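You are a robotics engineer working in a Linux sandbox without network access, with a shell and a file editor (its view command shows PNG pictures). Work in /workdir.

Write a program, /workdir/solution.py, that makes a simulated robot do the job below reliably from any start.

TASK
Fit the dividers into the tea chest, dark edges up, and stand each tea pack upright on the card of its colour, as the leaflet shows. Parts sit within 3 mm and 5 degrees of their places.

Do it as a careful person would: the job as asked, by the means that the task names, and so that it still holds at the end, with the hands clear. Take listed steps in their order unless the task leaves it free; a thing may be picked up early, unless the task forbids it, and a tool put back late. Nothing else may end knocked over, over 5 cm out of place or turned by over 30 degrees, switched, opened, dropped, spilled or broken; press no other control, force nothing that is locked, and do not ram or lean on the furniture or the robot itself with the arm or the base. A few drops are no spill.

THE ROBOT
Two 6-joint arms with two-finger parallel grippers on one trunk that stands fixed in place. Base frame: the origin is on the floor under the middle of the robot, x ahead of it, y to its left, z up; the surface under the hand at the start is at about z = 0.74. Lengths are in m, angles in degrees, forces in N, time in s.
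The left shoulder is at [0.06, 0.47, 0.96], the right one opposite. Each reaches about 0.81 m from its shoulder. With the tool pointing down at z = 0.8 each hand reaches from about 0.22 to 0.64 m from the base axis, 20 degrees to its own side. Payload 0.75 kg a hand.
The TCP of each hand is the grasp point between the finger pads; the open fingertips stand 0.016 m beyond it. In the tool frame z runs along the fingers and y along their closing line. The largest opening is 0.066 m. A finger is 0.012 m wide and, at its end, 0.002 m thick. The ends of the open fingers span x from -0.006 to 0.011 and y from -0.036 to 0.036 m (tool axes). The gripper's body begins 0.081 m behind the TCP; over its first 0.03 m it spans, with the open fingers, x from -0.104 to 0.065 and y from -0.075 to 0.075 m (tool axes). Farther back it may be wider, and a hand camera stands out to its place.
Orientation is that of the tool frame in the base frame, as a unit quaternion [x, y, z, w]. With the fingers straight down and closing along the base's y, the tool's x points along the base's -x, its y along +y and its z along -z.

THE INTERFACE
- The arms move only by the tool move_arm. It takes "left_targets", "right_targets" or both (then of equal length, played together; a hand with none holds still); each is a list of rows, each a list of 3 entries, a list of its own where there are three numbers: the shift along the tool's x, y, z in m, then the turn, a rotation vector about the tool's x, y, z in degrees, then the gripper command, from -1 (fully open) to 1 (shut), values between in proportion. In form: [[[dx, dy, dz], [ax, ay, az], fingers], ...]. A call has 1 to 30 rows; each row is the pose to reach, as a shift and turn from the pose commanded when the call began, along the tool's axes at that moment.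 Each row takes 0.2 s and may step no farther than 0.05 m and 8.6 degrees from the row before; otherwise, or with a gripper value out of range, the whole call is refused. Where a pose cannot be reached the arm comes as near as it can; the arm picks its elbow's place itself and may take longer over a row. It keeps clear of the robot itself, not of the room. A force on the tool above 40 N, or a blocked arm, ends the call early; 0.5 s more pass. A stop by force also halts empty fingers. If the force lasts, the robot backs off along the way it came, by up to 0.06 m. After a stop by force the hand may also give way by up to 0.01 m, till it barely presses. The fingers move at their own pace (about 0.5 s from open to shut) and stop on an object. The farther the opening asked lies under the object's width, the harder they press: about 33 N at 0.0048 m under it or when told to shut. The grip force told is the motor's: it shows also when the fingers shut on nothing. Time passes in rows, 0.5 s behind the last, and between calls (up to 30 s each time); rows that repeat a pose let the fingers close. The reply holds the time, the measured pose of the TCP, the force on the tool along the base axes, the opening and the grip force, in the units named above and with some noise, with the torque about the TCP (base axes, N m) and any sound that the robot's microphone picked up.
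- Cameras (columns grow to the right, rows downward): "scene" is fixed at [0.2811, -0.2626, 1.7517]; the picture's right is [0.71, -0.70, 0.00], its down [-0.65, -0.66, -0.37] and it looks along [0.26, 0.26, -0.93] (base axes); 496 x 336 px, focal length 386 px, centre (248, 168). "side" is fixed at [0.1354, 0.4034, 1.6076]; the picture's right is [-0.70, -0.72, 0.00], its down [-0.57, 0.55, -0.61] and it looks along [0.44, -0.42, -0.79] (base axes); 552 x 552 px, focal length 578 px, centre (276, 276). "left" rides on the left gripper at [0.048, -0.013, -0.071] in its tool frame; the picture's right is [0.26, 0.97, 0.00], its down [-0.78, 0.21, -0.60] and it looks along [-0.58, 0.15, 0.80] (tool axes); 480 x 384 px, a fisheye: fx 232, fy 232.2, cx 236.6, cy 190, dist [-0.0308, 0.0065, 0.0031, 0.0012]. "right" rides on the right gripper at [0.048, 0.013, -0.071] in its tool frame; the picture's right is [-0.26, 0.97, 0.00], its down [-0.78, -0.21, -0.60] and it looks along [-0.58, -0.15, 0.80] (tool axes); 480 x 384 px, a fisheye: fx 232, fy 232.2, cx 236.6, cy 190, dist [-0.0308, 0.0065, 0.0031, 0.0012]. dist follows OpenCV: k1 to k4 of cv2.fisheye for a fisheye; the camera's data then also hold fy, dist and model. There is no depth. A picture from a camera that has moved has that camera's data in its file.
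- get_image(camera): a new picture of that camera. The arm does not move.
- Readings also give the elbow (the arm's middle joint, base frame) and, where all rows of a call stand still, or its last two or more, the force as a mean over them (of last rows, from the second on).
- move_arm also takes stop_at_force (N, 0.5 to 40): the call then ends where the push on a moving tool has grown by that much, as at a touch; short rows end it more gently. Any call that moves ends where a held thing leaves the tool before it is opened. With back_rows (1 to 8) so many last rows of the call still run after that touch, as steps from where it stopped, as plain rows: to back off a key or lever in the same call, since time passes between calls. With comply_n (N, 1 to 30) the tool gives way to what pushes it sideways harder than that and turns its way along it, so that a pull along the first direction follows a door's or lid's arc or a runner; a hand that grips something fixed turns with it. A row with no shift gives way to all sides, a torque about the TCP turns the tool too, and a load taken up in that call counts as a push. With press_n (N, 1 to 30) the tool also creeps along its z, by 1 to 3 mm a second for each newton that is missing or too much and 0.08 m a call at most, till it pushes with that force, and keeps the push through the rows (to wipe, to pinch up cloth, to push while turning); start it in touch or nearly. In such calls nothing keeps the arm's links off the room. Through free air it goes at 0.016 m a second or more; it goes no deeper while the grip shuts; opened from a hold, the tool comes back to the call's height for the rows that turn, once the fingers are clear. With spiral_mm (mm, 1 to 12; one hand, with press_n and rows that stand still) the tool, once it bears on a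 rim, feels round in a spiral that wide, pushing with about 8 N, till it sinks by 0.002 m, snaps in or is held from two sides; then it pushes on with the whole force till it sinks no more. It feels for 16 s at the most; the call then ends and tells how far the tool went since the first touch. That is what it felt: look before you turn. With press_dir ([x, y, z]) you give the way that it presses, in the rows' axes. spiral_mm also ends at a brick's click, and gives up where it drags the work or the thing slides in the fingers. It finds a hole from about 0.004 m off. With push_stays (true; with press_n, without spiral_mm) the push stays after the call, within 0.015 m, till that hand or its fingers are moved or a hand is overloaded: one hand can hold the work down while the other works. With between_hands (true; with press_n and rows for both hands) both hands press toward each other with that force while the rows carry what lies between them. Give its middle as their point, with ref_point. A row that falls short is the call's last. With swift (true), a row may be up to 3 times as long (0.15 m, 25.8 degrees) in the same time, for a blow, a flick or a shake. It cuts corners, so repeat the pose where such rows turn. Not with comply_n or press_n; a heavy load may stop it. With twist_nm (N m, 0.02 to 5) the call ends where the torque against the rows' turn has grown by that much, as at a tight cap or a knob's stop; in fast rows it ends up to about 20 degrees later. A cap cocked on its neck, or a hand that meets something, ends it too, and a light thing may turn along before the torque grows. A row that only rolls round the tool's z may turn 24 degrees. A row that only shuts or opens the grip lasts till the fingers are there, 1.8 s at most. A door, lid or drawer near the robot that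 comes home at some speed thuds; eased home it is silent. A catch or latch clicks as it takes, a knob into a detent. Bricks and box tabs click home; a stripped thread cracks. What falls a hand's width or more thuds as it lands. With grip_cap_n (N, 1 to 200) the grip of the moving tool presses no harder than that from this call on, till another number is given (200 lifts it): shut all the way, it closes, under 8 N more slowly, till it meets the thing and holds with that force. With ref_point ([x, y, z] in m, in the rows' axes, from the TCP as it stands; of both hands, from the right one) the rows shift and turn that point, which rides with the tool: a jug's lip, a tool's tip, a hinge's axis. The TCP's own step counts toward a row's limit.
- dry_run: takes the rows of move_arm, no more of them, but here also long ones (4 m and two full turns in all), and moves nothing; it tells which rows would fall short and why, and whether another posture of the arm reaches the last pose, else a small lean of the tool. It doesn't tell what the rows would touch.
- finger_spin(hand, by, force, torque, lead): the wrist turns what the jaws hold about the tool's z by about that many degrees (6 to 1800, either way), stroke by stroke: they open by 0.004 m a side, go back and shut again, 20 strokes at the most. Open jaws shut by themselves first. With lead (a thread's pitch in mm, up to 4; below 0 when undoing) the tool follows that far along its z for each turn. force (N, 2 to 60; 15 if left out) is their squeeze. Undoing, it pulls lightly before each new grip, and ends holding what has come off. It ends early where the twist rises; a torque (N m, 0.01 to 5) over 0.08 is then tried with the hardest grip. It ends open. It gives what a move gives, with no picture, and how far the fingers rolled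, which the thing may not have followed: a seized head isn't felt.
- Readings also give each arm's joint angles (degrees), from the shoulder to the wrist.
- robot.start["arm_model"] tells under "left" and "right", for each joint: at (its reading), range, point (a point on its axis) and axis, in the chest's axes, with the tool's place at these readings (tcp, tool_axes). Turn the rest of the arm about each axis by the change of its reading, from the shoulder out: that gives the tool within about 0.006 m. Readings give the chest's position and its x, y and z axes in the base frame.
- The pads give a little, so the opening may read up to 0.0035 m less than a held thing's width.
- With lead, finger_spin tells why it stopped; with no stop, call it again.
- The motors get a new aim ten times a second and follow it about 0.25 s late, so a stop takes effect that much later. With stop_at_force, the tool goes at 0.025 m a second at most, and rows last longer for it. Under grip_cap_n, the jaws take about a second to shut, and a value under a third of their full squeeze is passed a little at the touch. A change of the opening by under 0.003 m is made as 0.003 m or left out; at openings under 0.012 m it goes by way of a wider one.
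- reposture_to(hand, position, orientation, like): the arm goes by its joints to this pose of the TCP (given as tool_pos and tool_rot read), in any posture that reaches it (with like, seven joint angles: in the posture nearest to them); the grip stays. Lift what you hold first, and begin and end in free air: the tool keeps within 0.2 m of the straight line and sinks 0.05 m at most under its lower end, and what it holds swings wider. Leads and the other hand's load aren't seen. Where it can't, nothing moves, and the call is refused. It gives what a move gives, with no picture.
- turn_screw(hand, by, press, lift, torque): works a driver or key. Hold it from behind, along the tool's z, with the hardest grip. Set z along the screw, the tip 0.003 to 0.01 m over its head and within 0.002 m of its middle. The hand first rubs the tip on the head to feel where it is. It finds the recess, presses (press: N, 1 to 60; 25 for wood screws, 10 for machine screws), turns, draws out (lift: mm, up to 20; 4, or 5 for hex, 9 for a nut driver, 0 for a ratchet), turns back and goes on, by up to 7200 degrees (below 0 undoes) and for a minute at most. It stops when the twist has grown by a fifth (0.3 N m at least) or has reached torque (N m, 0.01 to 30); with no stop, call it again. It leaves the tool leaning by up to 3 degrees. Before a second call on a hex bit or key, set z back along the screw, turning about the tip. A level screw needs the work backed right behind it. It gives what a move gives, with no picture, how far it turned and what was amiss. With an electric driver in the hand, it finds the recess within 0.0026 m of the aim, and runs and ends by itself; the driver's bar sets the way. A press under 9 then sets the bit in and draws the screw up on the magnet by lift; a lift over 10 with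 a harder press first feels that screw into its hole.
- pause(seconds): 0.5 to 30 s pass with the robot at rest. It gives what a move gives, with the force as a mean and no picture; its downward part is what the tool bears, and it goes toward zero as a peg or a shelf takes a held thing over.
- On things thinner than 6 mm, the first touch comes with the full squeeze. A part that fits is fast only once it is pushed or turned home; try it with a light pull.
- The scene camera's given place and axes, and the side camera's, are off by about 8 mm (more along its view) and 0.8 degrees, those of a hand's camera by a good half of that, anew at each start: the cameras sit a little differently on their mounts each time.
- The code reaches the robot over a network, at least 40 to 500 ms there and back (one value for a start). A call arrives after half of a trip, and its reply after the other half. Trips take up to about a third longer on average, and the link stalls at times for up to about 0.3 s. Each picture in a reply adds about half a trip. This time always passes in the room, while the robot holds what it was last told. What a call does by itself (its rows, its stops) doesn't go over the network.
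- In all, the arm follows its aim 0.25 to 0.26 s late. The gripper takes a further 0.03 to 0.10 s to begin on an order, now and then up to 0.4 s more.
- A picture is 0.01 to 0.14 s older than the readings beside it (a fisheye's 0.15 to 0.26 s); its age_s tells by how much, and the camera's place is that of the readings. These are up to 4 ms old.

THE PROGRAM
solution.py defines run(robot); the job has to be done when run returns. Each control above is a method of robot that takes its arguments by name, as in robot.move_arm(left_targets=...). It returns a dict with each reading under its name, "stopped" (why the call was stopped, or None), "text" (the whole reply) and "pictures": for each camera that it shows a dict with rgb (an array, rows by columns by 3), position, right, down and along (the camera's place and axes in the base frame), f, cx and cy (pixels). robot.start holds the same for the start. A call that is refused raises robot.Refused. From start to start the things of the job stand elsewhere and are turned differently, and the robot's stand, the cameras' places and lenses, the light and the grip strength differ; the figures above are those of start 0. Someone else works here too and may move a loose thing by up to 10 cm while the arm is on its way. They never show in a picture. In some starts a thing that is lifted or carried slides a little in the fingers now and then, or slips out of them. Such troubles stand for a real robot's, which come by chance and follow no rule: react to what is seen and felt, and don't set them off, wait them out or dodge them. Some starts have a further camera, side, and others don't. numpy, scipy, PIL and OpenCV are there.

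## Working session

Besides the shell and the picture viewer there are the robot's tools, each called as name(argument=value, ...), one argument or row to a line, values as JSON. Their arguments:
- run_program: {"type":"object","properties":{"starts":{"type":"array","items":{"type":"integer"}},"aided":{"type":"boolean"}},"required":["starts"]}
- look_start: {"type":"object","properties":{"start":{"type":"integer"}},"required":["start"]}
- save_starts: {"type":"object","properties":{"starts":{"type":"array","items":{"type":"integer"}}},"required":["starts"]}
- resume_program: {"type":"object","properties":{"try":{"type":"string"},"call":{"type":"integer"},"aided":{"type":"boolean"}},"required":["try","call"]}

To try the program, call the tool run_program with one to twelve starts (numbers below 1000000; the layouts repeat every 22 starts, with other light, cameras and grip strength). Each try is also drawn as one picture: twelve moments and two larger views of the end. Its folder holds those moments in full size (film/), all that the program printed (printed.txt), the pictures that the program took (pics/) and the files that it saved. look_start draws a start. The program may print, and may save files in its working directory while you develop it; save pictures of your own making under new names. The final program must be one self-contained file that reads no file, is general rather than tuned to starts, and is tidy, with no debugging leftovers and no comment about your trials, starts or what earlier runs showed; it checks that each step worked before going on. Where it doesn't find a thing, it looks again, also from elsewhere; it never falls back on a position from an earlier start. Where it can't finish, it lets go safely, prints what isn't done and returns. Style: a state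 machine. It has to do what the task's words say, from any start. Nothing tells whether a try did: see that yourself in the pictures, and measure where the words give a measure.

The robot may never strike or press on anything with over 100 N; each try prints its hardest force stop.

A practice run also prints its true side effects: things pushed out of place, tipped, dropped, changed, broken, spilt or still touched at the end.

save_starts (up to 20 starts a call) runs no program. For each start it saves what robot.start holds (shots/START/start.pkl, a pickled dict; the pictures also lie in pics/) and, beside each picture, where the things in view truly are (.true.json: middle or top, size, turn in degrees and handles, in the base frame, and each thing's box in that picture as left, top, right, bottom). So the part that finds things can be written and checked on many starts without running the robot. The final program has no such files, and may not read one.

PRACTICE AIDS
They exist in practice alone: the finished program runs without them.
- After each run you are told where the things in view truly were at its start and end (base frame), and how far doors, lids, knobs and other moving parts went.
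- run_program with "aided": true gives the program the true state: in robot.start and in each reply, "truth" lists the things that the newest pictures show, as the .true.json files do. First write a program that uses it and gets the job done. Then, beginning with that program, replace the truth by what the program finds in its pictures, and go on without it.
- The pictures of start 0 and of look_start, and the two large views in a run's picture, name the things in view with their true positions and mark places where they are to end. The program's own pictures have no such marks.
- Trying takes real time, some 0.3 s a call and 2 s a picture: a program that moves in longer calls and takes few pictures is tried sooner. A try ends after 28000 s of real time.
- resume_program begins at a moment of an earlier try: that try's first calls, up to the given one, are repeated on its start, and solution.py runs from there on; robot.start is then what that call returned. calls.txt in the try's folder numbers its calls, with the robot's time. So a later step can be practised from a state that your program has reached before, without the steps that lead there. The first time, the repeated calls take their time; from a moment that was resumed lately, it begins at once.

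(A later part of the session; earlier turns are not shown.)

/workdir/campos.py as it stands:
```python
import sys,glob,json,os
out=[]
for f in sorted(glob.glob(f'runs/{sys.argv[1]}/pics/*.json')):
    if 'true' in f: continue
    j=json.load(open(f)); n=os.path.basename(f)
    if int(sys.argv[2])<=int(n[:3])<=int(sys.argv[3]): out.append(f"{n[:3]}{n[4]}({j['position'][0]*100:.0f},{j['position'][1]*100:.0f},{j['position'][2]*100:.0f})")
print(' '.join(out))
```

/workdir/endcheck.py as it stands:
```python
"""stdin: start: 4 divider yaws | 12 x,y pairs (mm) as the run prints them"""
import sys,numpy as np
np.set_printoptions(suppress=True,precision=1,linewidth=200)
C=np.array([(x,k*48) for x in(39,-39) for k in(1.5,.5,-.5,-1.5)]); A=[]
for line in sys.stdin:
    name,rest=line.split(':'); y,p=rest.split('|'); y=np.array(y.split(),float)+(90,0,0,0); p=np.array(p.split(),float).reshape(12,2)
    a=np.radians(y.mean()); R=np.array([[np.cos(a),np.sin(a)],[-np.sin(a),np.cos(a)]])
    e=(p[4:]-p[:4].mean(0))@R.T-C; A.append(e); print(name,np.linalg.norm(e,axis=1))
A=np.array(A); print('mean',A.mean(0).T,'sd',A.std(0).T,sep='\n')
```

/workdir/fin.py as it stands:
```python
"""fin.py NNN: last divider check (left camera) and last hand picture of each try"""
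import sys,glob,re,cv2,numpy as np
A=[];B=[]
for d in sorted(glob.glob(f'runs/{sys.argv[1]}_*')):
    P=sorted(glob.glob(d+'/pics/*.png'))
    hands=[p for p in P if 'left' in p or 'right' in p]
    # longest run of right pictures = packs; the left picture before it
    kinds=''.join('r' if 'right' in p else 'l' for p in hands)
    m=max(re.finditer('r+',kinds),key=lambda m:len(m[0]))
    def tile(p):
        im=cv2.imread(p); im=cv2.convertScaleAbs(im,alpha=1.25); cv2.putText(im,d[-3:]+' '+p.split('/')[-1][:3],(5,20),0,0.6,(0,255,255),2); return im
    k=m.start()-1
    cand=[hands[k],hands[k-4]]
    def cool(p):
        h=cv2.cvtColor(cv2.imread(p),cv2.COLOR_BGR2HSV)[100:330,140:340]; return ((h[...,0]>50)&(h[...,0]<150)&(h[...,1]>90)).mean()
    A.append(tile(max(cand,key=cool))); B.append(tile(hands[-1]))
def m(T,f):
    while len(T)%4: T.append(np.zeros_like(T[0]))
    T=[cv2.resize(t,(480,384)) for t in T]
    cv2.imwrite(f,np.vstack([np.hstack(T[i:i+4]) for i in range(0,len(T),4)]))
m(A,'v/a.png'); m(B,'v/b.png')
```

View /workdir/v/m.png

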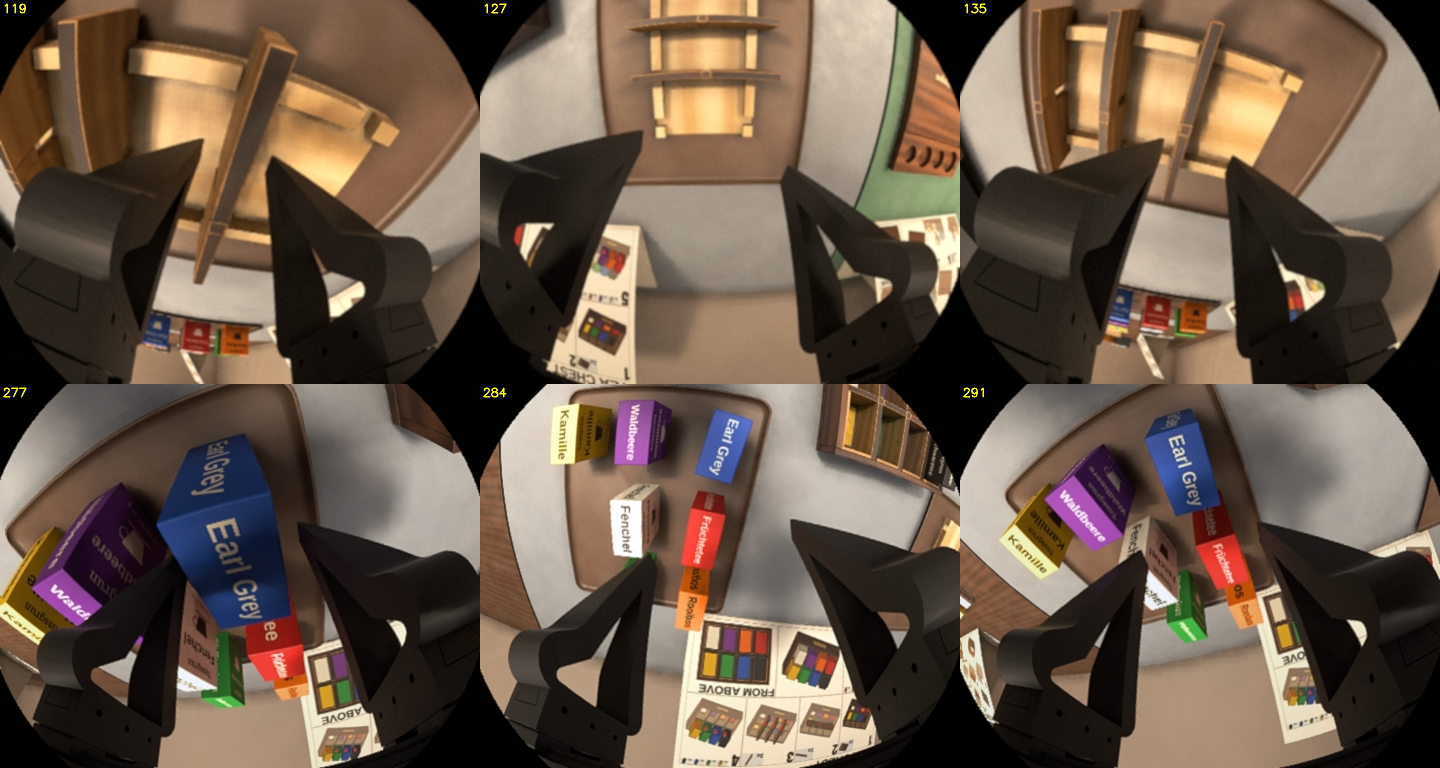

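run_program(
  starts=[160,161,162,163,164,165,166,167,168,169,170,171],
)

```text
start 160: the program ran to its end; ended at 687 s after 443 calls; force stops 0; side effects: none; picture: runs/061_start160/film.png
truly, at the start (base frame, m): long divider middle [0.647, 0.24, 0.773], turned -95.0 degrees; short divider middle [0.467, 0.256, 0.773], turned -95.0 degrees; short divider middle [0.527, 0.251, 0.773], turned -95.0 degrees; short divider middle [0.587, 0.245, 0.773], turned -95.0 degrees; black tea pack middle [0.517, -0.423, 0.785], turned -94.0 degrees; blue tea pack middle [0.43, -0.251, 0.785], turned -98.0 degrees; green tea pack middle [0.626, -0.35, 0.785], turned -98.0 degrees; yellow tea pack middle [0.416, -0.414, 0.785], turned -95.0 degrees; red tea pack middle [0.532, -0.26, 0.785], turned -97.0 degrees; orange tea pack middle [0.634, -0.269, 0.785], turned -96.0 degrees; purple tea pack middle [0.423, -0.332, 0.785], turned -93.0 degrees; white tea pack middle [0.525, -0.341, 0.785], turned -92.0 degrees; tea chest middle [0.506, -0.044, 0.77], turned -95.0 degrees; tea tray middle [0.525, -0.341, 0.746], turned -95.0 degrees; divider holder middle [0.557, 0.248, 0.753], turned -95.0 degrees
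truly, at the end (base frame, m): long divider middle [0.506, -0.037, 0.774], turned -97.0 degrees; short divider middle [0.512, 0.011, 0.774], turned -7.0 degrees; short divider middle [0.5, -0.085, 0.774], turned -7.0 degrees; short divider middle [0.507, -0.037, 0.774], turned -7.0 degrees; black tea pack middle [0.554, 0.029, 0.792], turned -96.0 degrees; blue tea pack middle [0.549, -0.017, 0.792], turned -96.0 degrees; green tea pack middle [0.543, -0.065, 0.792], turned -97.0 degrees; yellow tea pack middle [0.537, -0.113, 0.792], turned -97.0 degrees; red tea pack middle [0.476, 0.038, 0.792], turned -96.0 degrees; orange tea pack middle [0.47, -0.009, 0.792], turned -96.0 degrees; purple tea pack middle [0.465, -0.057, 0.792], turned -97.0 degrees; white tea pack middle [0.459, -0.103, 0.792], turned -97.0 degrees; cocoa drink box middle [0.137, -0.809, 0.757], turned -3.0 degrees; raisin box middle [0.261, -0.82, 0.75], turned -7.0 degrees; cheese pack middle [0.376, -0.83, 0.75], turned -4.0 degrees; breakfast tray middle [0.519, 0.728, 0.749], turned -95.0 degrees

start 161: the program ran to its end; ended at 747 s after 423 calls; force stops 0; side effects: none; picture: runs/061_start161/film.png
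truly, at the start (base frame, m): long divider middle [0.696, 0.295, 0.773], turned -100.0 degrees; short divider middle [0.518, 0.327, 0.773], turned -100.0 degrees; short divider middle [0.578, 0.317, 0.773], turned -100.0 degrees; short divider middle [0.637, 0.306, 0.773], turned -100.0 degrees; black tea pack middle [0.507, -0.354, 0.785], turned -99.0 degrees; blue tea pack middle [0.436, -0.174, 0.785], turned -103.0 degrees; green tea pack middle [0.622, -0.291, 0.785], turned -103.0 degrees; yellow tea pack middle [0.407, -0.335, 0.785], turned -100.0 degrees; red tea pack middle [0.537, -0.192, 0.785], turned -102.0 degrees; orange tea pack middle [0.637, -0.21, 0.785], turned -101.0 degrees; purple tea pack middle [0.422, -0.255, 0.785], turned -98.0 degrees; white tea pack middle [0.496, -0.276, 0.785], turned 18.0 degrees; tea chest middle [0.53, 0.025, 0.77], turned -100.0 degrees; divider holder middle [0.607, 0.311, 0.753], turned -100.0 degrees; divider tray middle [0.627, 0.308, 0.746], turned -100.0 degrees
truly, at the end (base frame, m): long divider middle [0.528, 0.025, 0.774], turned -83.0 degrees; short divider middle [0.522, 0.073, 0.774], turned 7.0 degrees; short divider middle [0.534, -0.023, 0.774], turned 7.0 degrees; short divider middle [0.528, 0.025, 0.774], turned 7.0 degrees; black tea pack middle [0.557, 0.101, 0.792], turned 98.0 degrees; blue tea pack middle [0.564, 0.054, 0.792], turned -83.0 degrees; green tea pack middle [0.569, 0.005, 0.792], turned -83.0 degrees; yellow tea pack middle [0.575, -0.041, 0.792], turned -83.0 degrees; red tea pack middle [0.48, 0.091, 0.792], turned -83.0 degrees; orange tea pack middle [0.487, 0.043, 0.792], turned -82.0 degrees; purple tea pack middle [0.492, -0.004, 0.792], turned -84.0 degrees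; white tea pack middle [0.498, -0.051, 0.792], turned 97.0 degrees; raisin box middle [0.217, -0.726, 0.75], turned -12.0 degrees; cocoa drink box middle [0.094, -0.704, 0.757], turned -8.0 degrees; cheese pack middle [0.33, -0.746, 0.75], turned -9.0 degrees

start 162: the program ran to its end; ended at 696 s after 448 calls; force stops 0; side effects: none; picture: runs/061_start162/film.png
truly, at the start (base frame, m): long divider middle [0.613, 0.272, 0.773], turned -93.0 degrees; short divider middle [0.433, 0.28, 0.773], turned -93.0 degrees; short divider middle [0.493, 0.278, 0.773], turned -93.0 degrees; short divider middle [0.553, 0.275, 0.773], turned -93.0 degrees; black tea pack middle [0.525, -0.371, 0.785], turned -91.0 degrees; blue tea pack middle [0.428, -0.204, 0.785], turned -95.0 degrees; green tea pack middle [0.63, -0.293, 0.785], turned -95.0 degrees; yellow tea pack middle [0.423, -0.368, 0.785], turned -92.0 degrees; red tea pack middle [0.53, -0.207, 0.785], turned -94.0 degrees; orange tea pack middle [0.632, -0.211, 0.785], turned -93.0 degrees; purple tea pack middle [0.426, -0.286, 0.785], turned -90.0 degrees; white tea pack middle [0.528, -0.289, 0.785], turned -89.0 degrees; tea chest middle [0.493, 0.007, 0.77], turned -92.0 degrees; tea tray middle [0.528, -0.289, 0.746], turned -92.0 degrees
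truly, at the end (base frame, m): long divider middle [0.486, 0.002, 0.774], turned -81.0 degrees; short divider middle [0.479, 0.049, 0.774], turned 10.0 degrees; short divider middle [0.494, -0.046, 0.774], turned 9.0 degrees; short divider middle [0.487, 0.002, 0.774], turned 9.0 degrees; black tea pack middle [0.514, 0.08, 0.792], turned -80.0 degrees; blue tea pack middle [0.522, 0.033, 0.792], turned -80.0 degrees; green tea pack middle [0.529, -0.014, 0.792], turned -80.0 degrees; yellow tea pack middle [0.537, -0.063, 0.792], turned -81.0 degrees; red tea pack middle [0.437, 0.068, 0.792], turned -80.0 degrees; orange tea pack middle [0.445, 0.02, 0.792], turned -80.0 degrees; purple tea pack middle [0.452, -0.028, 0.792], turned -81.0 degrees; white tea pack middle [0.46, -0.075, 0.792], turned -80.0 degrees; cocoa drink box middle [0.165, -0.777, 0.757], turned 0.0 degrees; raisin box middle [0.29, -0.781, 0.75], turned -4.0 degrees; cheese pack middle [0.405, -0.785, 0.75], turned -1.0 degrees; breakfast tray middle [0.465, 0.779, 0.749], turned -92.0 degrees

start 163: the program ran to its end; ended at 629 s after 409 calls; force stops 0; side effects: none; picture: runs/061_start163/film.png
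truly, at the start (base frame, m): long divider middle [0.635, 0.322, 0.773], turned -94.0 degrees; short divider middle [0.455, 0.333, 0.773], turned -94.0 degrees; short divider middle [0.515, 0.329, 0.773], turned -94.0 degrees; short divider middle [0.575, 0.326, 0.773], turned -94.0 degrees; black tea pack middle [0.536, -0.364, 0.785], turned -92.0 degrees; blue tea pack middle [0.442, -0.195, 0.785], turned -96.0 degrees; green tea pack middle [0.642, -0.287, 0.785], turned -96.0 degrees; yellow tea pack middle [0.434, -0.359, 0.785], turned -93.0 degrees; red tea pack middle [0.544, -0.2, 0.785], turned -95.0 degrees; orange tea pack middle [0.646, -0.205, 0.785], turned -94.0 degrees; purple tea pack middle [0.438, -0.277, 0.785], turned -91.0 degrees; white tea pack middle [0.559, -0.303, 0.785], turned 85.0 degrees; tea chest middle [0.509, 0.015, 0.77], turned -93.0 degrees; divider holder middle [0.545, 0.328, 0.753], turned -94.0 degrees; divider tray middle [0.565, 0.326, 0.746], turned -94.0 degrees; tea tray middle [0.54, -0.282, 0.746], turned -93.0 degrees
truly, at the end (base frame, m): long divider middle [0.502, 0.012, 0.774], turned -79.0 degrees; short divider middle [0.493, 0.059, 0.774], turned 12.0 degrees; short divider middle [0.512, -0.036, 0.774], turned 11.0 degrees; short divider middle [0.503, 0.011, 0.774], turned 11.0 degrees; black tea pack middle [0.526, 0.091, 0.792], turned -78.0 degrees; blue tea pack middle [0.536, 0.043, 0.792], turned -78.0 degrees; green tea pack middle [0.546, -0.004, 0.792], turned -78.0 degrees; yellow tea pack middle [0.554, -0.051, 0.792], turned -79.0 degrees; red tea pack middle [0.451, 0.074, 0.792], turned -79.0 degrees; orange tea pack middle [0.46, 0.026, 0.792], turned -79.0 degrees; purple tea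 pack middle [0.469, -0.02, 0.792], turned -79.0 degrees; white tea pack middle [0.478, -0.066, 0.792], turned 101.0 degrees; cocoa drink box middle [0.171, -0.765, 0.757], turned -1.0 degrees; raisin box middle [0.296, -0.771, 0.75], turned -5.0 degrees; cheese pack middle [0.411, -0.777, 0.75], turned -2.0 degrees; breakfast tray middle [0.492, 0.786, 0.749], turned -93.0 degrees

start 164: the program ran to its end; ended at 800 s after 478 calls; force stops 0; side effects: none; picture: runs/061_start164/film.png
truly, at the start (base frame, m): long divider middle [0.63, 0.312, 0.773], turned -87.0 degrees; short divider middle [0.45, 0.303, 0.773], turned -87.0 degrees; short divider middle [0.51, 0.306, 0.773], turned -87.0 degrees; short divider middle [0.57, 0.309, 0.773], turned -87.0 degrees; black tea pack middle [0.593, -0.363, 0.785], turned -86.0 degrees; blue tea pack middle [0.483, -0.204, 0.785], turned -90.0 degrees; green tea pack middle [0.691, -0.276, 0.785], turned -90.0 degrees; yellow tea pack middle [0.491, -0.368, 0.785], turned -87.0 degrees; red tea pack middle [0.585, -0.199, 0.785], turned -89.0 degrees; orange tea pack middle [0.687, -0.194, 0.785], turned -88.0 degrees; purple tea pack middle [0.487, -0.286, 0.785], turned -85.0 degrees; white tea pack middle [0.6, -0.274, 0.785], turned -102.0 degrees; cocoa drink box middle [0.269, -0.797, 0.757], turned 5.0 degrees; raisin box middle [0.394, -0.791, 0.75], turned 1.0 degrees; cheese pack middle [0.509, -0.785, 0.75], turned 4.0 degrees; tea chest middle [0.53, 0.012, 0.77], turned -87.0 degrees
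truly, at the end (base frame, m): long divider middle [0.526, 0.007, 0.774], turned -81.0 degrees; short divider middle [0.518, 0.054, 0.774], turned 9.0 degrees; short divider middle [0.533, -0.041, 0.774], turned 9.0 degrees; short divider middle [0.526, 0.006, 0.774], turned 9.0 degrees; black tea pack middle [0.553, 0.084, 0.792], turned -81.0 degrees; blue tea pack middle [0.561, 0.036, 0.792], turned -80.0 degrees; green tea pack middle [0.569, -0.011, 0.792], turned -81.0 degrees; yellow tea pack middle [0.576, -0.058, 0.792], turned -81.0 degrees; red tea pack middle [0.476, 0.071, 0.792], turned -81.0 degrees; orange tea pack middle [0.483, 0.024, 0.792], turned -81.0 degrees; purple tea pack middle [0.491, -0.023, 0.792], turned -81.0 degrees; white tea pack middle [0.499, -0.07, 0.792], turned -81.0 degrees; cocoa drink box middle [0.269, -0.797, 0.757], turned 5.0 degrees; raisin box middle [0.394, -0.791, 0.75], turned 1.0 degrees; breakfast tray middle [0.437, 0.778, 0.749], turned -87.0 degrees; cheese pack middle [0.509, -0.785, 0.75], turned 4.0 degrees

start 165: the program ran to its end; ended at 803 s after 447 calls; force stops 0; side effects: none; picture: runs/061_start165/film.png
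truly, at the start (base frame, m): long divider middle [0.602, 0.33, 0.773], turned -87.0 degrees; short divider middle [0.422, 0.321, 0.773], turned -87.0 degrees; short divider middle [0.482, 0.324, 0.773], turned -87.0 degrees; short divider middle [0.542, 0.327, 0.773], turned -87.0 degrees; black tea pack middle [0.56, -0.344, 0.785], turned -87.0 degrees; blue tea pack middle [0.453, -0.183, 0.785], turned -91.0 degrees; green tea pack middle [0.659, -0.259, 0.785], turned -91.0 degrees; yellow tea pack middle [0.458, -0.347, 0.785], turned -88.0 degrees; red tea pack middle [0.555, -0.18, 0.785], turned -90.0 degrees; orange tea pack middle [0.657, -0.177, 0.785], turned -89.0 degrees; purple tea pack middle [0.455, -0.265, 0.785], turned -86.0 degrees; white tea pack middle [0.557, -0.262, 0.785], turned -85.0 degrees; tea tray middle [0.557, -0.262, 0.746], turned -88.0 degrees; tea chest middle [0.502, 0.03, 0.77], turned -87.0 degrees; divider holder middle [0.512, 0.326, 0.753], turned -87.0 degrees; divider tray middle [0.532, 0.327, 0.746], turned -87.0 degrees
truly, at the end (base frame, m): long divider middle [0.497, 0.023, 0.774], turned -76.0 degrees; short divider middle [0.485, 0.069, 0.774], turned 14.0 degrees; short divider middle [0.509, -0.024, 0.774], turned 14.0 degrees; short divider middle [0.497, 0.023, 0.774], turned 14.0 degrees; black tea pack middle [0.517, 0.102, 0.792], turned -74.0 degrees; blue tea pack middle [0.529, 0.056, 0.792], turned -76.0 degrees; green tea pack middle [0.541, 0.01, 0.792], turned -76.0 degrees; yellow tea pack middle [0.552, -0.036, 0.792], turned -76.0 degrees; red tea pack middle [0.442, 0.082, 0.792], turned -76.0 degrees; orange tea pack middle [0.453, 0.035, 0.792], turned -76.0 degrees; purple tea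 pack middle [0.465, -0.009, 0.792], turned -76.0 degrees; white tea pack middle [0.477, -0.056, 0.792], turned -77.0 degrees; cocoa drink box middle [0.243, -0.78, 0.757], turned 5.0 degrees; raisin box middle [0.368, -0.773, 0.75], turned 1.0 degrees; breakfast tray middle [0.408, 0.796, 0.749], turned -87.0 degrees; cheese pack middle [0.483, -0.767, 0.75], turned 4.0 degrees

start 166: the program ran to its end; ended at 717 s after 433 calls; force stops 0; side effects: none; picture: runs/061_start166/film.png
truly, at the start (base frame, m): long divider middle [0.628, 0.263, 0.773], turned -93.0 degrees; short divider middle [0.448, 0.273, 0.773], turned -93.0 degrees; short divider middle [0.508, 0.27, 0.773], turned -93.0 degrees; short divider middle [0.568, 0.267, 0.773], turned -93.0 degrees; black tea pack middle [0.523, -0.404, 0.785], turned -92.0 degrees; blue tea pack middle [0.429, -0.235, 0.785], turned -96.0 degrees; green tea pack middle [0.629, -0.327, 0.785], turned -96.0 degrees; yellow tea pack middle [0.421, -0.399, 0.785], turned -93.0 degrees; red tea pack middle [0.531, -0.24, 0.785], turned -95.0 degrees; orange tea pack middle [0.633, -0.246, 0.785], turned -94.0 degrees; purple tea pack middle [0.425, -0.317, 0.785], turned -91.0 degrees; white tea pack middle [0.551, -0.334, 0.785], turned -167.0 degrees; tea chest middle [0.497, -0.025, 0.77], turned -93.0 degrees; tea tray middle [0.527, -0.322, 0.746], turned -93.0 degrees; divider holder middle [0.538, 0.268, 0.753], turned -93.0 degrees; divider tray middle [0.558, 0.267, 0.746], turned -93.0 degrees
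truly, at the end (base frame, m): long divider middle [0.495, -0.021, 0.774], turned -91.0 degrees; short divider middle [0.496, 0.027, 0.774], turned -1.0 degrees; short divider middle [0.494, -0.069, 0.774], turned -1.0 degrees; short divider middle [0.495, -0.022, 0.774], turned -1.0 degrees; black tea pack middle [0.535, 0.05, 0.792], turned -91.0 degrees; blue tea pack middle [0.535, 0.002, 0.792], turned -91.0 degrees; green tea pack middle [0.534, -0.046, 0.792], turned -91.0 degrees; yellow tea pack middle [0.533, -0.094, 0.792], turned -91.0 degrees; red tea pack middle [0.457, 0.051, 0.792], turned -91.0 degrees; orange tea pack middle [0.456, 0.004, 0.792], turned -91.0 degrees; purple tea pack middle [0.455, -0.043, 0.792], turned -89.0 degrees; white tea pack middle [0.454, -0.093, 0.792], turned -92.0 degrees; cocoa drink box middle [0.156, -0.803, 0.757], turned -1.0 degrees; raisin box middle [0.281, -0.81, 0.75], turned -5.0 degrees; cheese pack middle [0.396, -0.816, 0.75], turned -2.0 degrees; breakfast tray middle [0.483, 0.747, 0.749], turned -93.0 degrees

start 167: the program ran to its end; ended at 771 s after 472 calls; force stops 0; side effects: none; picture: runs/061_start167/film.png
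truly, at the start (base frame, m): long divider middle [0.639, 0.325, 0.773], turned -90.0 degrees; short divider middle [0.459, 0.326, 0.773], turned -90.0 degrees; short divider middle [0.519, 0.326, 0.773], turned -90.0 degrees; short divider middle [0.579, 0.326, 0.773], turned -90.0 degrees; black tea pack middle [0.574, -0.383, 0.785], turned -89.0 degrees; blue tea pack middle [0.472, -0.219, 0.785], turned -93.0 degrees; green tea pack middle [0.676, -0.301, 0.785], turned -93.0 degrees; yellow tea pack middle [0.472, -0.383, 0.785], turned -90.0 degrees; red tea pack middle [0.574, -0.219, 0.785], turned -92.0 degrees; orange tea pack middle [0.676, -0.219, 0.785], turned -91.0 degrees; purple tea pack middle [0.472, -0.301, 0.785], turned -88.0 degrees; white tea pack middle [0.574, -0.301, 0.785], turned -87.0 degrees; tea chest middle [0.529, -0.006, 0.77], turned -90.0 degrees; divider holder middle [0.549, 0.326, 0.753], turned -90.0 degrees; divider tray middle [0.569, 0.326, 0.746], turned -90.0 degrees
truly, at the end (base frame, m): long divider middle [0.522, -0.012, 0.774], turned -87.0 degrees; short divider middle [0.518, 0.036, 0.774], turned 4.0 degrees; short divider middle [0.525, -0.06, 0.774], turned 3.0 degrees; short divider middle [0.522, -0.012, 0.774], turned 4.0 degrees; black tea pack middle [0.556, 0.061, 0.792], turned -86.0 degrees; blue tea pack middle [0.56, 0.015, 0.792], turned -86.0 degrees; green tea pack middle [0.562, -0.032, 0.792], turned -86.0 degrees; yellow tea pack middle [0.565, -0.081, 0.792], turned -87.0 degrees; red tea pack middle [0.479, 0.059, 0.792], turned -87.0 degrees; orange tea pack middle [0.481, 0.01, 0.792], turned -86.0 degrees; purple tea pack middle [0.484, -0.037, 0.792], turned -87.0 degrees;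 white tea pack middle [0.487, -0.086, 0.792], turned -86.0 degrees; cocoa drink box middle [0.228, -0.8, 0.757], turned 2.0 degrees; raisin box middle [0.353, -0.801, 0.75], turned -2.0 degrees; cheese pack middle [0.468, -0.801, 0.75], turned 1.0 degrees; breakfast tray middle [0.476, 0.764, 0.749], turned -90.0 degrees

start 168: the program ran to its end; ended at 752 s after 504 calls; force stops 0; side effects: none; picture: runs/061_start168/film.png
truly, at the start (base frame, m): long divider middle [0.607, 0.258, 0.773], turned -81.0 degrees; short divider middle [0.429, 0.23, 0.773], turned -81.0 degrees; short divider middle [0.489, 0.239, 0.773], turned -81.0 degrees; short divider middle [0.548, 0.249, 0.773], turned -81.0 degrees; black tea pack middle [0.645, -0.454, 0.785], turned -80.0 degrees; blue tea pack middle [0.52, -0.307, 0.785], turned -84.0 degrees; green tea pack middle [0.734, -0.357, 0.785], turned -84.0 degrees; yellow tea pack middle [0.545, -0.469, 0.785], turned -81.0 degrees; red tea pack middle [0.621, -0.292, 0.785], turned -83.0 degrees; orange tea pack middle [0.722, -0.276, 0.785], turned -82.0 degrees; purple tea pack middle [0.532, -0.388, 0.785], turned -79.0 degrees; white tea pack middle [0.639, -0.388, 0.785], turned 93.0 degrees; cocoa drink box middle [0.367, -0.919, 0.757], turned 11.0 degrees; raisin box middle [0.491, -0.9, 0.75], turned 7.0 degrees; cheese pack middle [0.605, -0.883, 0.75], turned 10.0 degrees; divider holder middle [0.518, 0.244, 0.753], turned -81.0 degrees
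truly, at the end (base frame, m): long divider middle [0.546, -0.062, 0.774], turned -100.0 degrees; short divider middle [0.554, -0.015, 0.774], turned -10.0 degrees; short divider middle [0.537, -0.109, 0.774], turned -10.0 degrees; short divider middle [0.546, -0.062, 0.774], turned -10.0 degrees; black tea pack middle [0.597, 0.002, 0.792], turned -100.0 degrees; blue tea pack middle [0.588, -0.046, 0.792], turned -100.0 degrees; green tea pack middle [0.58, -0.093, 0.792], turned -101.0 degrees; yellow tea pack middle [0.57, -0.139, 0.792], turned -100.0 degrees; red tea pack middle [0.52, 0.015, 0.792], turned -100.0 degrees; orange tea pack middle [0.512, -0.031, 0.792], turned -100.0 degrees; purple tea pack middle [0.503, -0.078, 0.792], turned -100.0 degrees; white tea pack middle [0.494, -0.126, 0.792], turned 80.0 degrees; breakfast tray middle [0.374, 0.665, 0.749], turned -81.0 degrees; cocoa drink box middle [0.367, -0.919, 0.757], turned 11.0 degrees

start 169: the program ran to its end; ended at 656 s after 441 calls; force stops 0; side effects: none; picture: runs/061_start169/film.png
truly, at the start (base frame, m): long divider middle [0.63, 0.307, 0.773], turned -91.0 degrees; short divider middle [0.45, 0.31, 0.773], turned -91.0 degrees; short divider middle [0.51, 0.309, 0.773], turned -91.0 degrees; short divider middle [0.57, 0.308, 0.773], turned -91.0 degrees; black tea pack middle [0.53, -0.398, 0.785], turned -92.0 degrees; blue tea pack middle [0.437, -0.229, 0.785], turned -96.0 degrees; green tea pack middle [0.636, -0.322, 0.785], turned -96.0 degrees; yellow tea pack middle [0.428, -0.393, 0.785], turned -93.0 degrees; red tea pack middle [0.538, -0.235, 0.785], turned -95.0 degrees; orange tea pack middle [0.64, -0.24, 0.785],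 turned -94.0 degrees; purple tea pack middle [0.432, -0.311, 0.785], turned -91.0 degrees; white tea pack middle [0.541, -0.325, 0.785], turned 96.0 degrees; tea chest middle [0.505, -0.02, 0.77], turned -93.0 degrees; divider holder middle [0.54, 0.308, 0.753], turned -91.0 degrees; divider tray middle [0.56, 0.308, 0.746], turned -91.0 degrees
truly, at the end (base frame, m): long divider middle [0.507, -0.016, 0.774], turned -88.0 degrees; short divider middle [0.505, 0.031, 0.774], turned 2.0 degrees; short divider middle [0.509, -0.064, 0.774], turned 2.0 degrees; short divider middle [0.507, -0.017, 0.774], turned 2.0 degrees; black tea pack middle [0.543, 0.058, 0.792], turned -87.0 degrees; blue tea pack middle [0.545, 0.01, 0.792], turned -87.0 degrees; green tea pack middle [0.547, -0.038, 0.792], turned -88.0 degrees; yellow tea pack middle [0.548, -0.087, 0.792], turned -87.0 degrees; red tea pack middle [0.465, 0.054, 0.792], turned -87.0 degrees; orange tea pack middle [0.467, 0.005, 0.792], turned -88.0 degrees; purple tea pack middle [0.468, -0.042, 0.792], turned -88.0 degrees; white tea pack middle [0.471, -0.09, 0.792], turned 92.0 degrees; cocoa drink box middle [0.163, -0.797, 0.757], turned -1.0 degrees; raisin box middle [0.287, -0.804, 0.75], turned -5.0 degrees; cheese pack middle [0.402, -0.81, 0.75], turned -2.0 degrees; breakfast tray middle [0.492, 0.752, 0.749], turned -93.0 degrees

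start 170: the program ran to its end; ended at 762 s after 461 calls; force stops 0; side effects: none; picture: runs/061_start170/film.png
truly, at the start (base frame, m): long divider middle [0.615, 0.227, 0.773], turned -91.0 degrees; short divider middle [0.435, 0.229, 0.773], turned -91.0 degrees; short divider middle [0.495, 0.228, 0.773], turned -91.0 degrees; short divider middle [0.555, 0.227, 0.773], turned -91.0 degrees; black tea pack middle [0.539, -0.444, 0.785], turned -90.0 degrees; blue tea pack middle [0.438, -0.279, 0.785], turned -94.0 degrees; green tea pack middle [0.641, -0.364, 0.785], turned -94.0 degrees; yellow tea pack middle [0.437, -0.443, 0.785], turned -91.0 degrees; red tea pack middle [0.54, -0.28, 0.785], turned -93.0 degrees; orange tea pack middle [0.642, -0.282, 0.785], turned -92.0 degrees; purple tea pack middle [0.437, -0.361, 0.785], turned -89.0 degrees; white tea pack middle [0.548, -0.347, 0.785], turned -102.0 degrees; tea chest middle [0.497, -0.067, 0.77], turned -91.0 degrees; divider holder middle [0.525, 0.228, 0.753], turned -91.0 degrees; divider tray middle [0.545, 0.227, 0.746], turned -91.0 degrees
truly, at the end (base frame, m): long divider middle [0.499, -0.049, 0.774], turned -107.0 degrees; short divider middle [0.512, -0.003, 0.774], turned -16.0 degrees; short divider middle [0.485, -0.095, 0.774], turned -17.0 degrees; short divider middle [0.499, -0.05, 0.774], turned -17.0 degrees; black tea pack middle [0.557, 0.008, 0.792], turned -106.0 degrees; blue tea pack middle [0.543, -0.038, 0.792], turned -106.0 degrees; green tea pack middle [0.53, -0.083, 0.792], turned -107.0 degrees; yellow tea pack middle [0.515, -0.13, 0.792], turned -107.0 degrees; red tea pack middle [0.482, 0.03, 0.792], turned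 -107.0 degrees; orange tea pack middle [0.47, -0.016, 0.792], turned -106.0 degrees; purple tea pack middle [0.454, -0.06, 0.792], turned -107.0 degrees; white tea pack middle [0.441, -0.106, 0.792], turned -107.0 degrees; cocoa drink box middle [0.189, -0.859, 0.757], turned 1.0 degrees; raisin box middle [0.314, -0.86, 0.75], turned -3.0 degrees; breakfast tray middle [0.45, 0.703, 0.749], turned -91.0 degrees; cheese pack middle [0.429, -0.861, 0.75], turned 0.0 degrees

start 171: the program ran to its end; ended at 752 s after 515 calls; force stops 0; side effects: none; picture: runs/061_start171/film.png
truly, at the start (base frame, m): long divider middle [0.698, 0.231, 0.773], turned -106.0 degrees; short divider middle [0.525, 0.281, 0.773], turned -106.0 degrees; short divider middle [0.583, 0.264, 0.773], turned -106.0 degrees; short divider middle [0.641, 0.248, 0.773], turned -106.0 degrees; black tea pack middle [0.46, -0.368, 0.785], turned -107.0 degrees; blue tea pack middle [0.413, -0.181, 0.785], turned -111.0 degrees; green tea pack middle [0.582, -0.322, 0.785], turned -111.0 degrees; yellow tea pack middle [0.363, -0.337, 0.785], turned -108.0 degrees; red tea pack middle [0.51, -0.212, 0.785], turned -110.0 degrees; orange tea pack middle [0.607, -0.244, 0.785], turned -109.0 degrees; purple tea pack middle [0.388, -0.259, 0.785], turned -106.0 degrees; white tea pack middle [0.479, -0.301, 0.785], turned 71.0 degrees; tea tray middle [0.485, -0.29, 0.746], turned -108.0 degrees; tea chest middle [0.527, 0.003, 0.77], turned -105.0 degrees
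truly, at the end (base frame, m): long divider middle [0.525, 0.002, 0.774], turned -88.0 degrees; short divider middle [0.523, 0.051, 0.774], turned 2.0 degrees; short divider middle [0.527, -0.046, 0.774], turned 2.0 degrees; short divider middle [0.525, 0.002, 0.774], turned 2.0 degrees; black tea pack middle [0.562, 0.075, 0.792], turned -88.0 degrees; blue tea pack middle [0.564, 0.028, 0.792], turned -88.0 degrees; green tea pack middle [0.564, -0.02, 0.792], turned -88.0 degrees; yellow tea pack middle [0.567, -0.068, 0.792], turned -88.0 degrees; red tea pack middle [0.484, 0.073, 0.792], turned -88.0 degrees; orange tea pack middle [0.485, 0.026, 0.792], turned -88.0 degrees; purple tea pack middle [0.487, -0.022, 0.792], turned -88.0 degrees; white tea pack middle [0.487, -0.07, 0.792], turned 92.0 degrees; raisin box middle [0.154, -0.721, 0.75], turned -17.0 degrees; cheese pack middle [0.265, -0.75, 0.75], turned -14.0 degrees; cocoa drink box middle [0.033, -0.689, 0.757], turned -13.0 degrees
pick_part: the left arm stopped: stopped in row 8 (left hand): the held thing left the tool; the commanded pose is now the measured one
```

```bash
cd /workdir && python3 endcheck.py <<'EOF'
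160: -97 -7 -7 -7 | 506 -37 512 11 500 -85 507 -37 554 29 549 -17 543 -65 537 -113 476 38 470 -9 465 -57 459 -103
161: -83 7 7 7 | 528 25 522 73 534 -23 528 25 557 101 564 54 569 5 575 -41 480 91 487 43 492 -4 498 -51
162: -81 10 9 9 | 486 2 479 49 494 -46 487 2 514 80 522 33 529 -14 537 -63 437 68 445 20 452 -28 460 -75
163: -79 12 11 11 | 502 12 493 59 512 -36 503 11 526 91 536 43 546 -4 554 -51 451 74 460 26 469 -20 478 -66
164: -81 9 9 9 | 526 7 518 54 533 -41 526 6 553 84 561 36 569 -11 576 -58 476 71 483 24 491 -23 499 -70
165: -76 14 14 14 | 497 23 485 69 509 -24 497 23 517 102 529 56 541 10 552 -36 442 82 453 35 465 -9 477 -56
166: -91 -1 -1 -1 | 495 -21 496 27 494 -69 495 -22 535 50 535 2 534 -46 533 -94 457 51 456 4 455 -43 454 -93
167: -87 4 3 4 | 522 -12 518 36 525 -60 522 -12 556 61 560 15 562 -32 565 -81 479 59 481 10 484 -37 487 -86
168: -100 -10 -10 -10 | 546 -62 554 -15 537 -109 546 -62 597 2 588 -46 580 -93 570 -139 520 15 512 -31 503 -78 494 -126
169: -88 2 2 2 | 507 -16 505 31 509 -64 507 -17 543 58 545 10 547 -38 548 -87 465 54 467 5 468 -42 471 -90
170: -107 -16 -17 -17 | 499 -49 512 -3 485 -95 499 -50 557 8 543 -38 530 -83 515 -130 482 30 470 -16 454 -60 441 -106
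171: -88 2 2 2 | 525 2 523 51 527 -46 525 2 562 75 564 28 564 -20 567 -68 484 73 485 26 487 -22 487 -70
EOF
python3 fin.py 061; cat runs/061*/printed.txt; python3 campos.py 061_start171 40 230
```

```text
160 [0.8 1.5 1.1 0.8 1.3 0.7 1.  0.7]
161 [1.  0.5 1.1 0.9 0.9 1.2 0.5 0.2]
162 [1.1 1.6 1.7 0.4 1.6 1.2 0.2 0.7]
163 [1.5 0.4 0.7 0.9 0.9 1.5 0.4 0.8]
164 [0.3 0.6 1.  0.7 0.5 0.5 0.3 0.9]
165 [0.4 0.5 1.2 1.7 1.2 1.6 1.  0.7]
166 [0.3 0.6 0.4 0.3 0.5 0.7 1.7 0.9]
167 [1.3 1.  1.6 0.5 1.6 0.6 1.4 0.3]
168 [0.4 0.9 0.6 1.8 0.7 0.8 0.9 0.9]
169 [1.3 1.2 1.1 0.5 0.5 1.1 0.9 0.5]
170 [0.5 0.5 0.9 0.7 0.9 1.9 1.1 1. ]
171 [0.8 1.  0.9 0.6 0.5 1.1 1.1 1.9]
mean
[[-0.   0.4  0.3 -0.1  0.1  0.1 -0.2 -0.1]
 [ 0.1  0.3  0.5  0.4 -0.3 -0.2  0.4  0.4]]
sd
[[0.5 0.4 0.5 0.7 0.4 0.7 0.4 0.6]
 [0.7 0.6 0.8 0.5 0.8 0.9 0.7 0.5]]
pick_part: the left arm stopped: stopped in row 8 (left hand): the held thing left the tool; the commanded pose is now the measured one
041l(54,19,96) 043l(51,27,106) 046l(47,35,91) 048l(47,35,86) 050l(46,35,83) 058l(34,39,91) 063r(41,-5,93) 067r(41,-5,88) 069r(41,-5,85) 078r(22,-9,93) 083l(59,35,93) 088l(59,35,88) 094l(59,35,85) 101l(31,9,92) 107l(31,10,89) 110l(31,9,88) 113l(32,9,85) 119l(32,8,92) 122l(53,37,93) 125l(54,37,89) 129l(54,37,85) 137l(52,29,103) 140l(40,22,100) 142l(48,43,101) 145l(54,38,93) 149l(54,38,89) 151l(54,38,85) 156l(24,-1,91) 167l(23,-1,88) 170l(24,-1,88) 174l(24,-1,85) 179l(25,-1,91) 182l(48,39,93) 185l(48,38,89) 192l(48,39,85) 197l(24,-6,90) 206l(23,-6,88) 210l(25,-6,88) 213l(25,-6,85) 218l(25,-6,91) 221l(42,40,93) 224l(42,40,89) 228l(42,40,85)
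```

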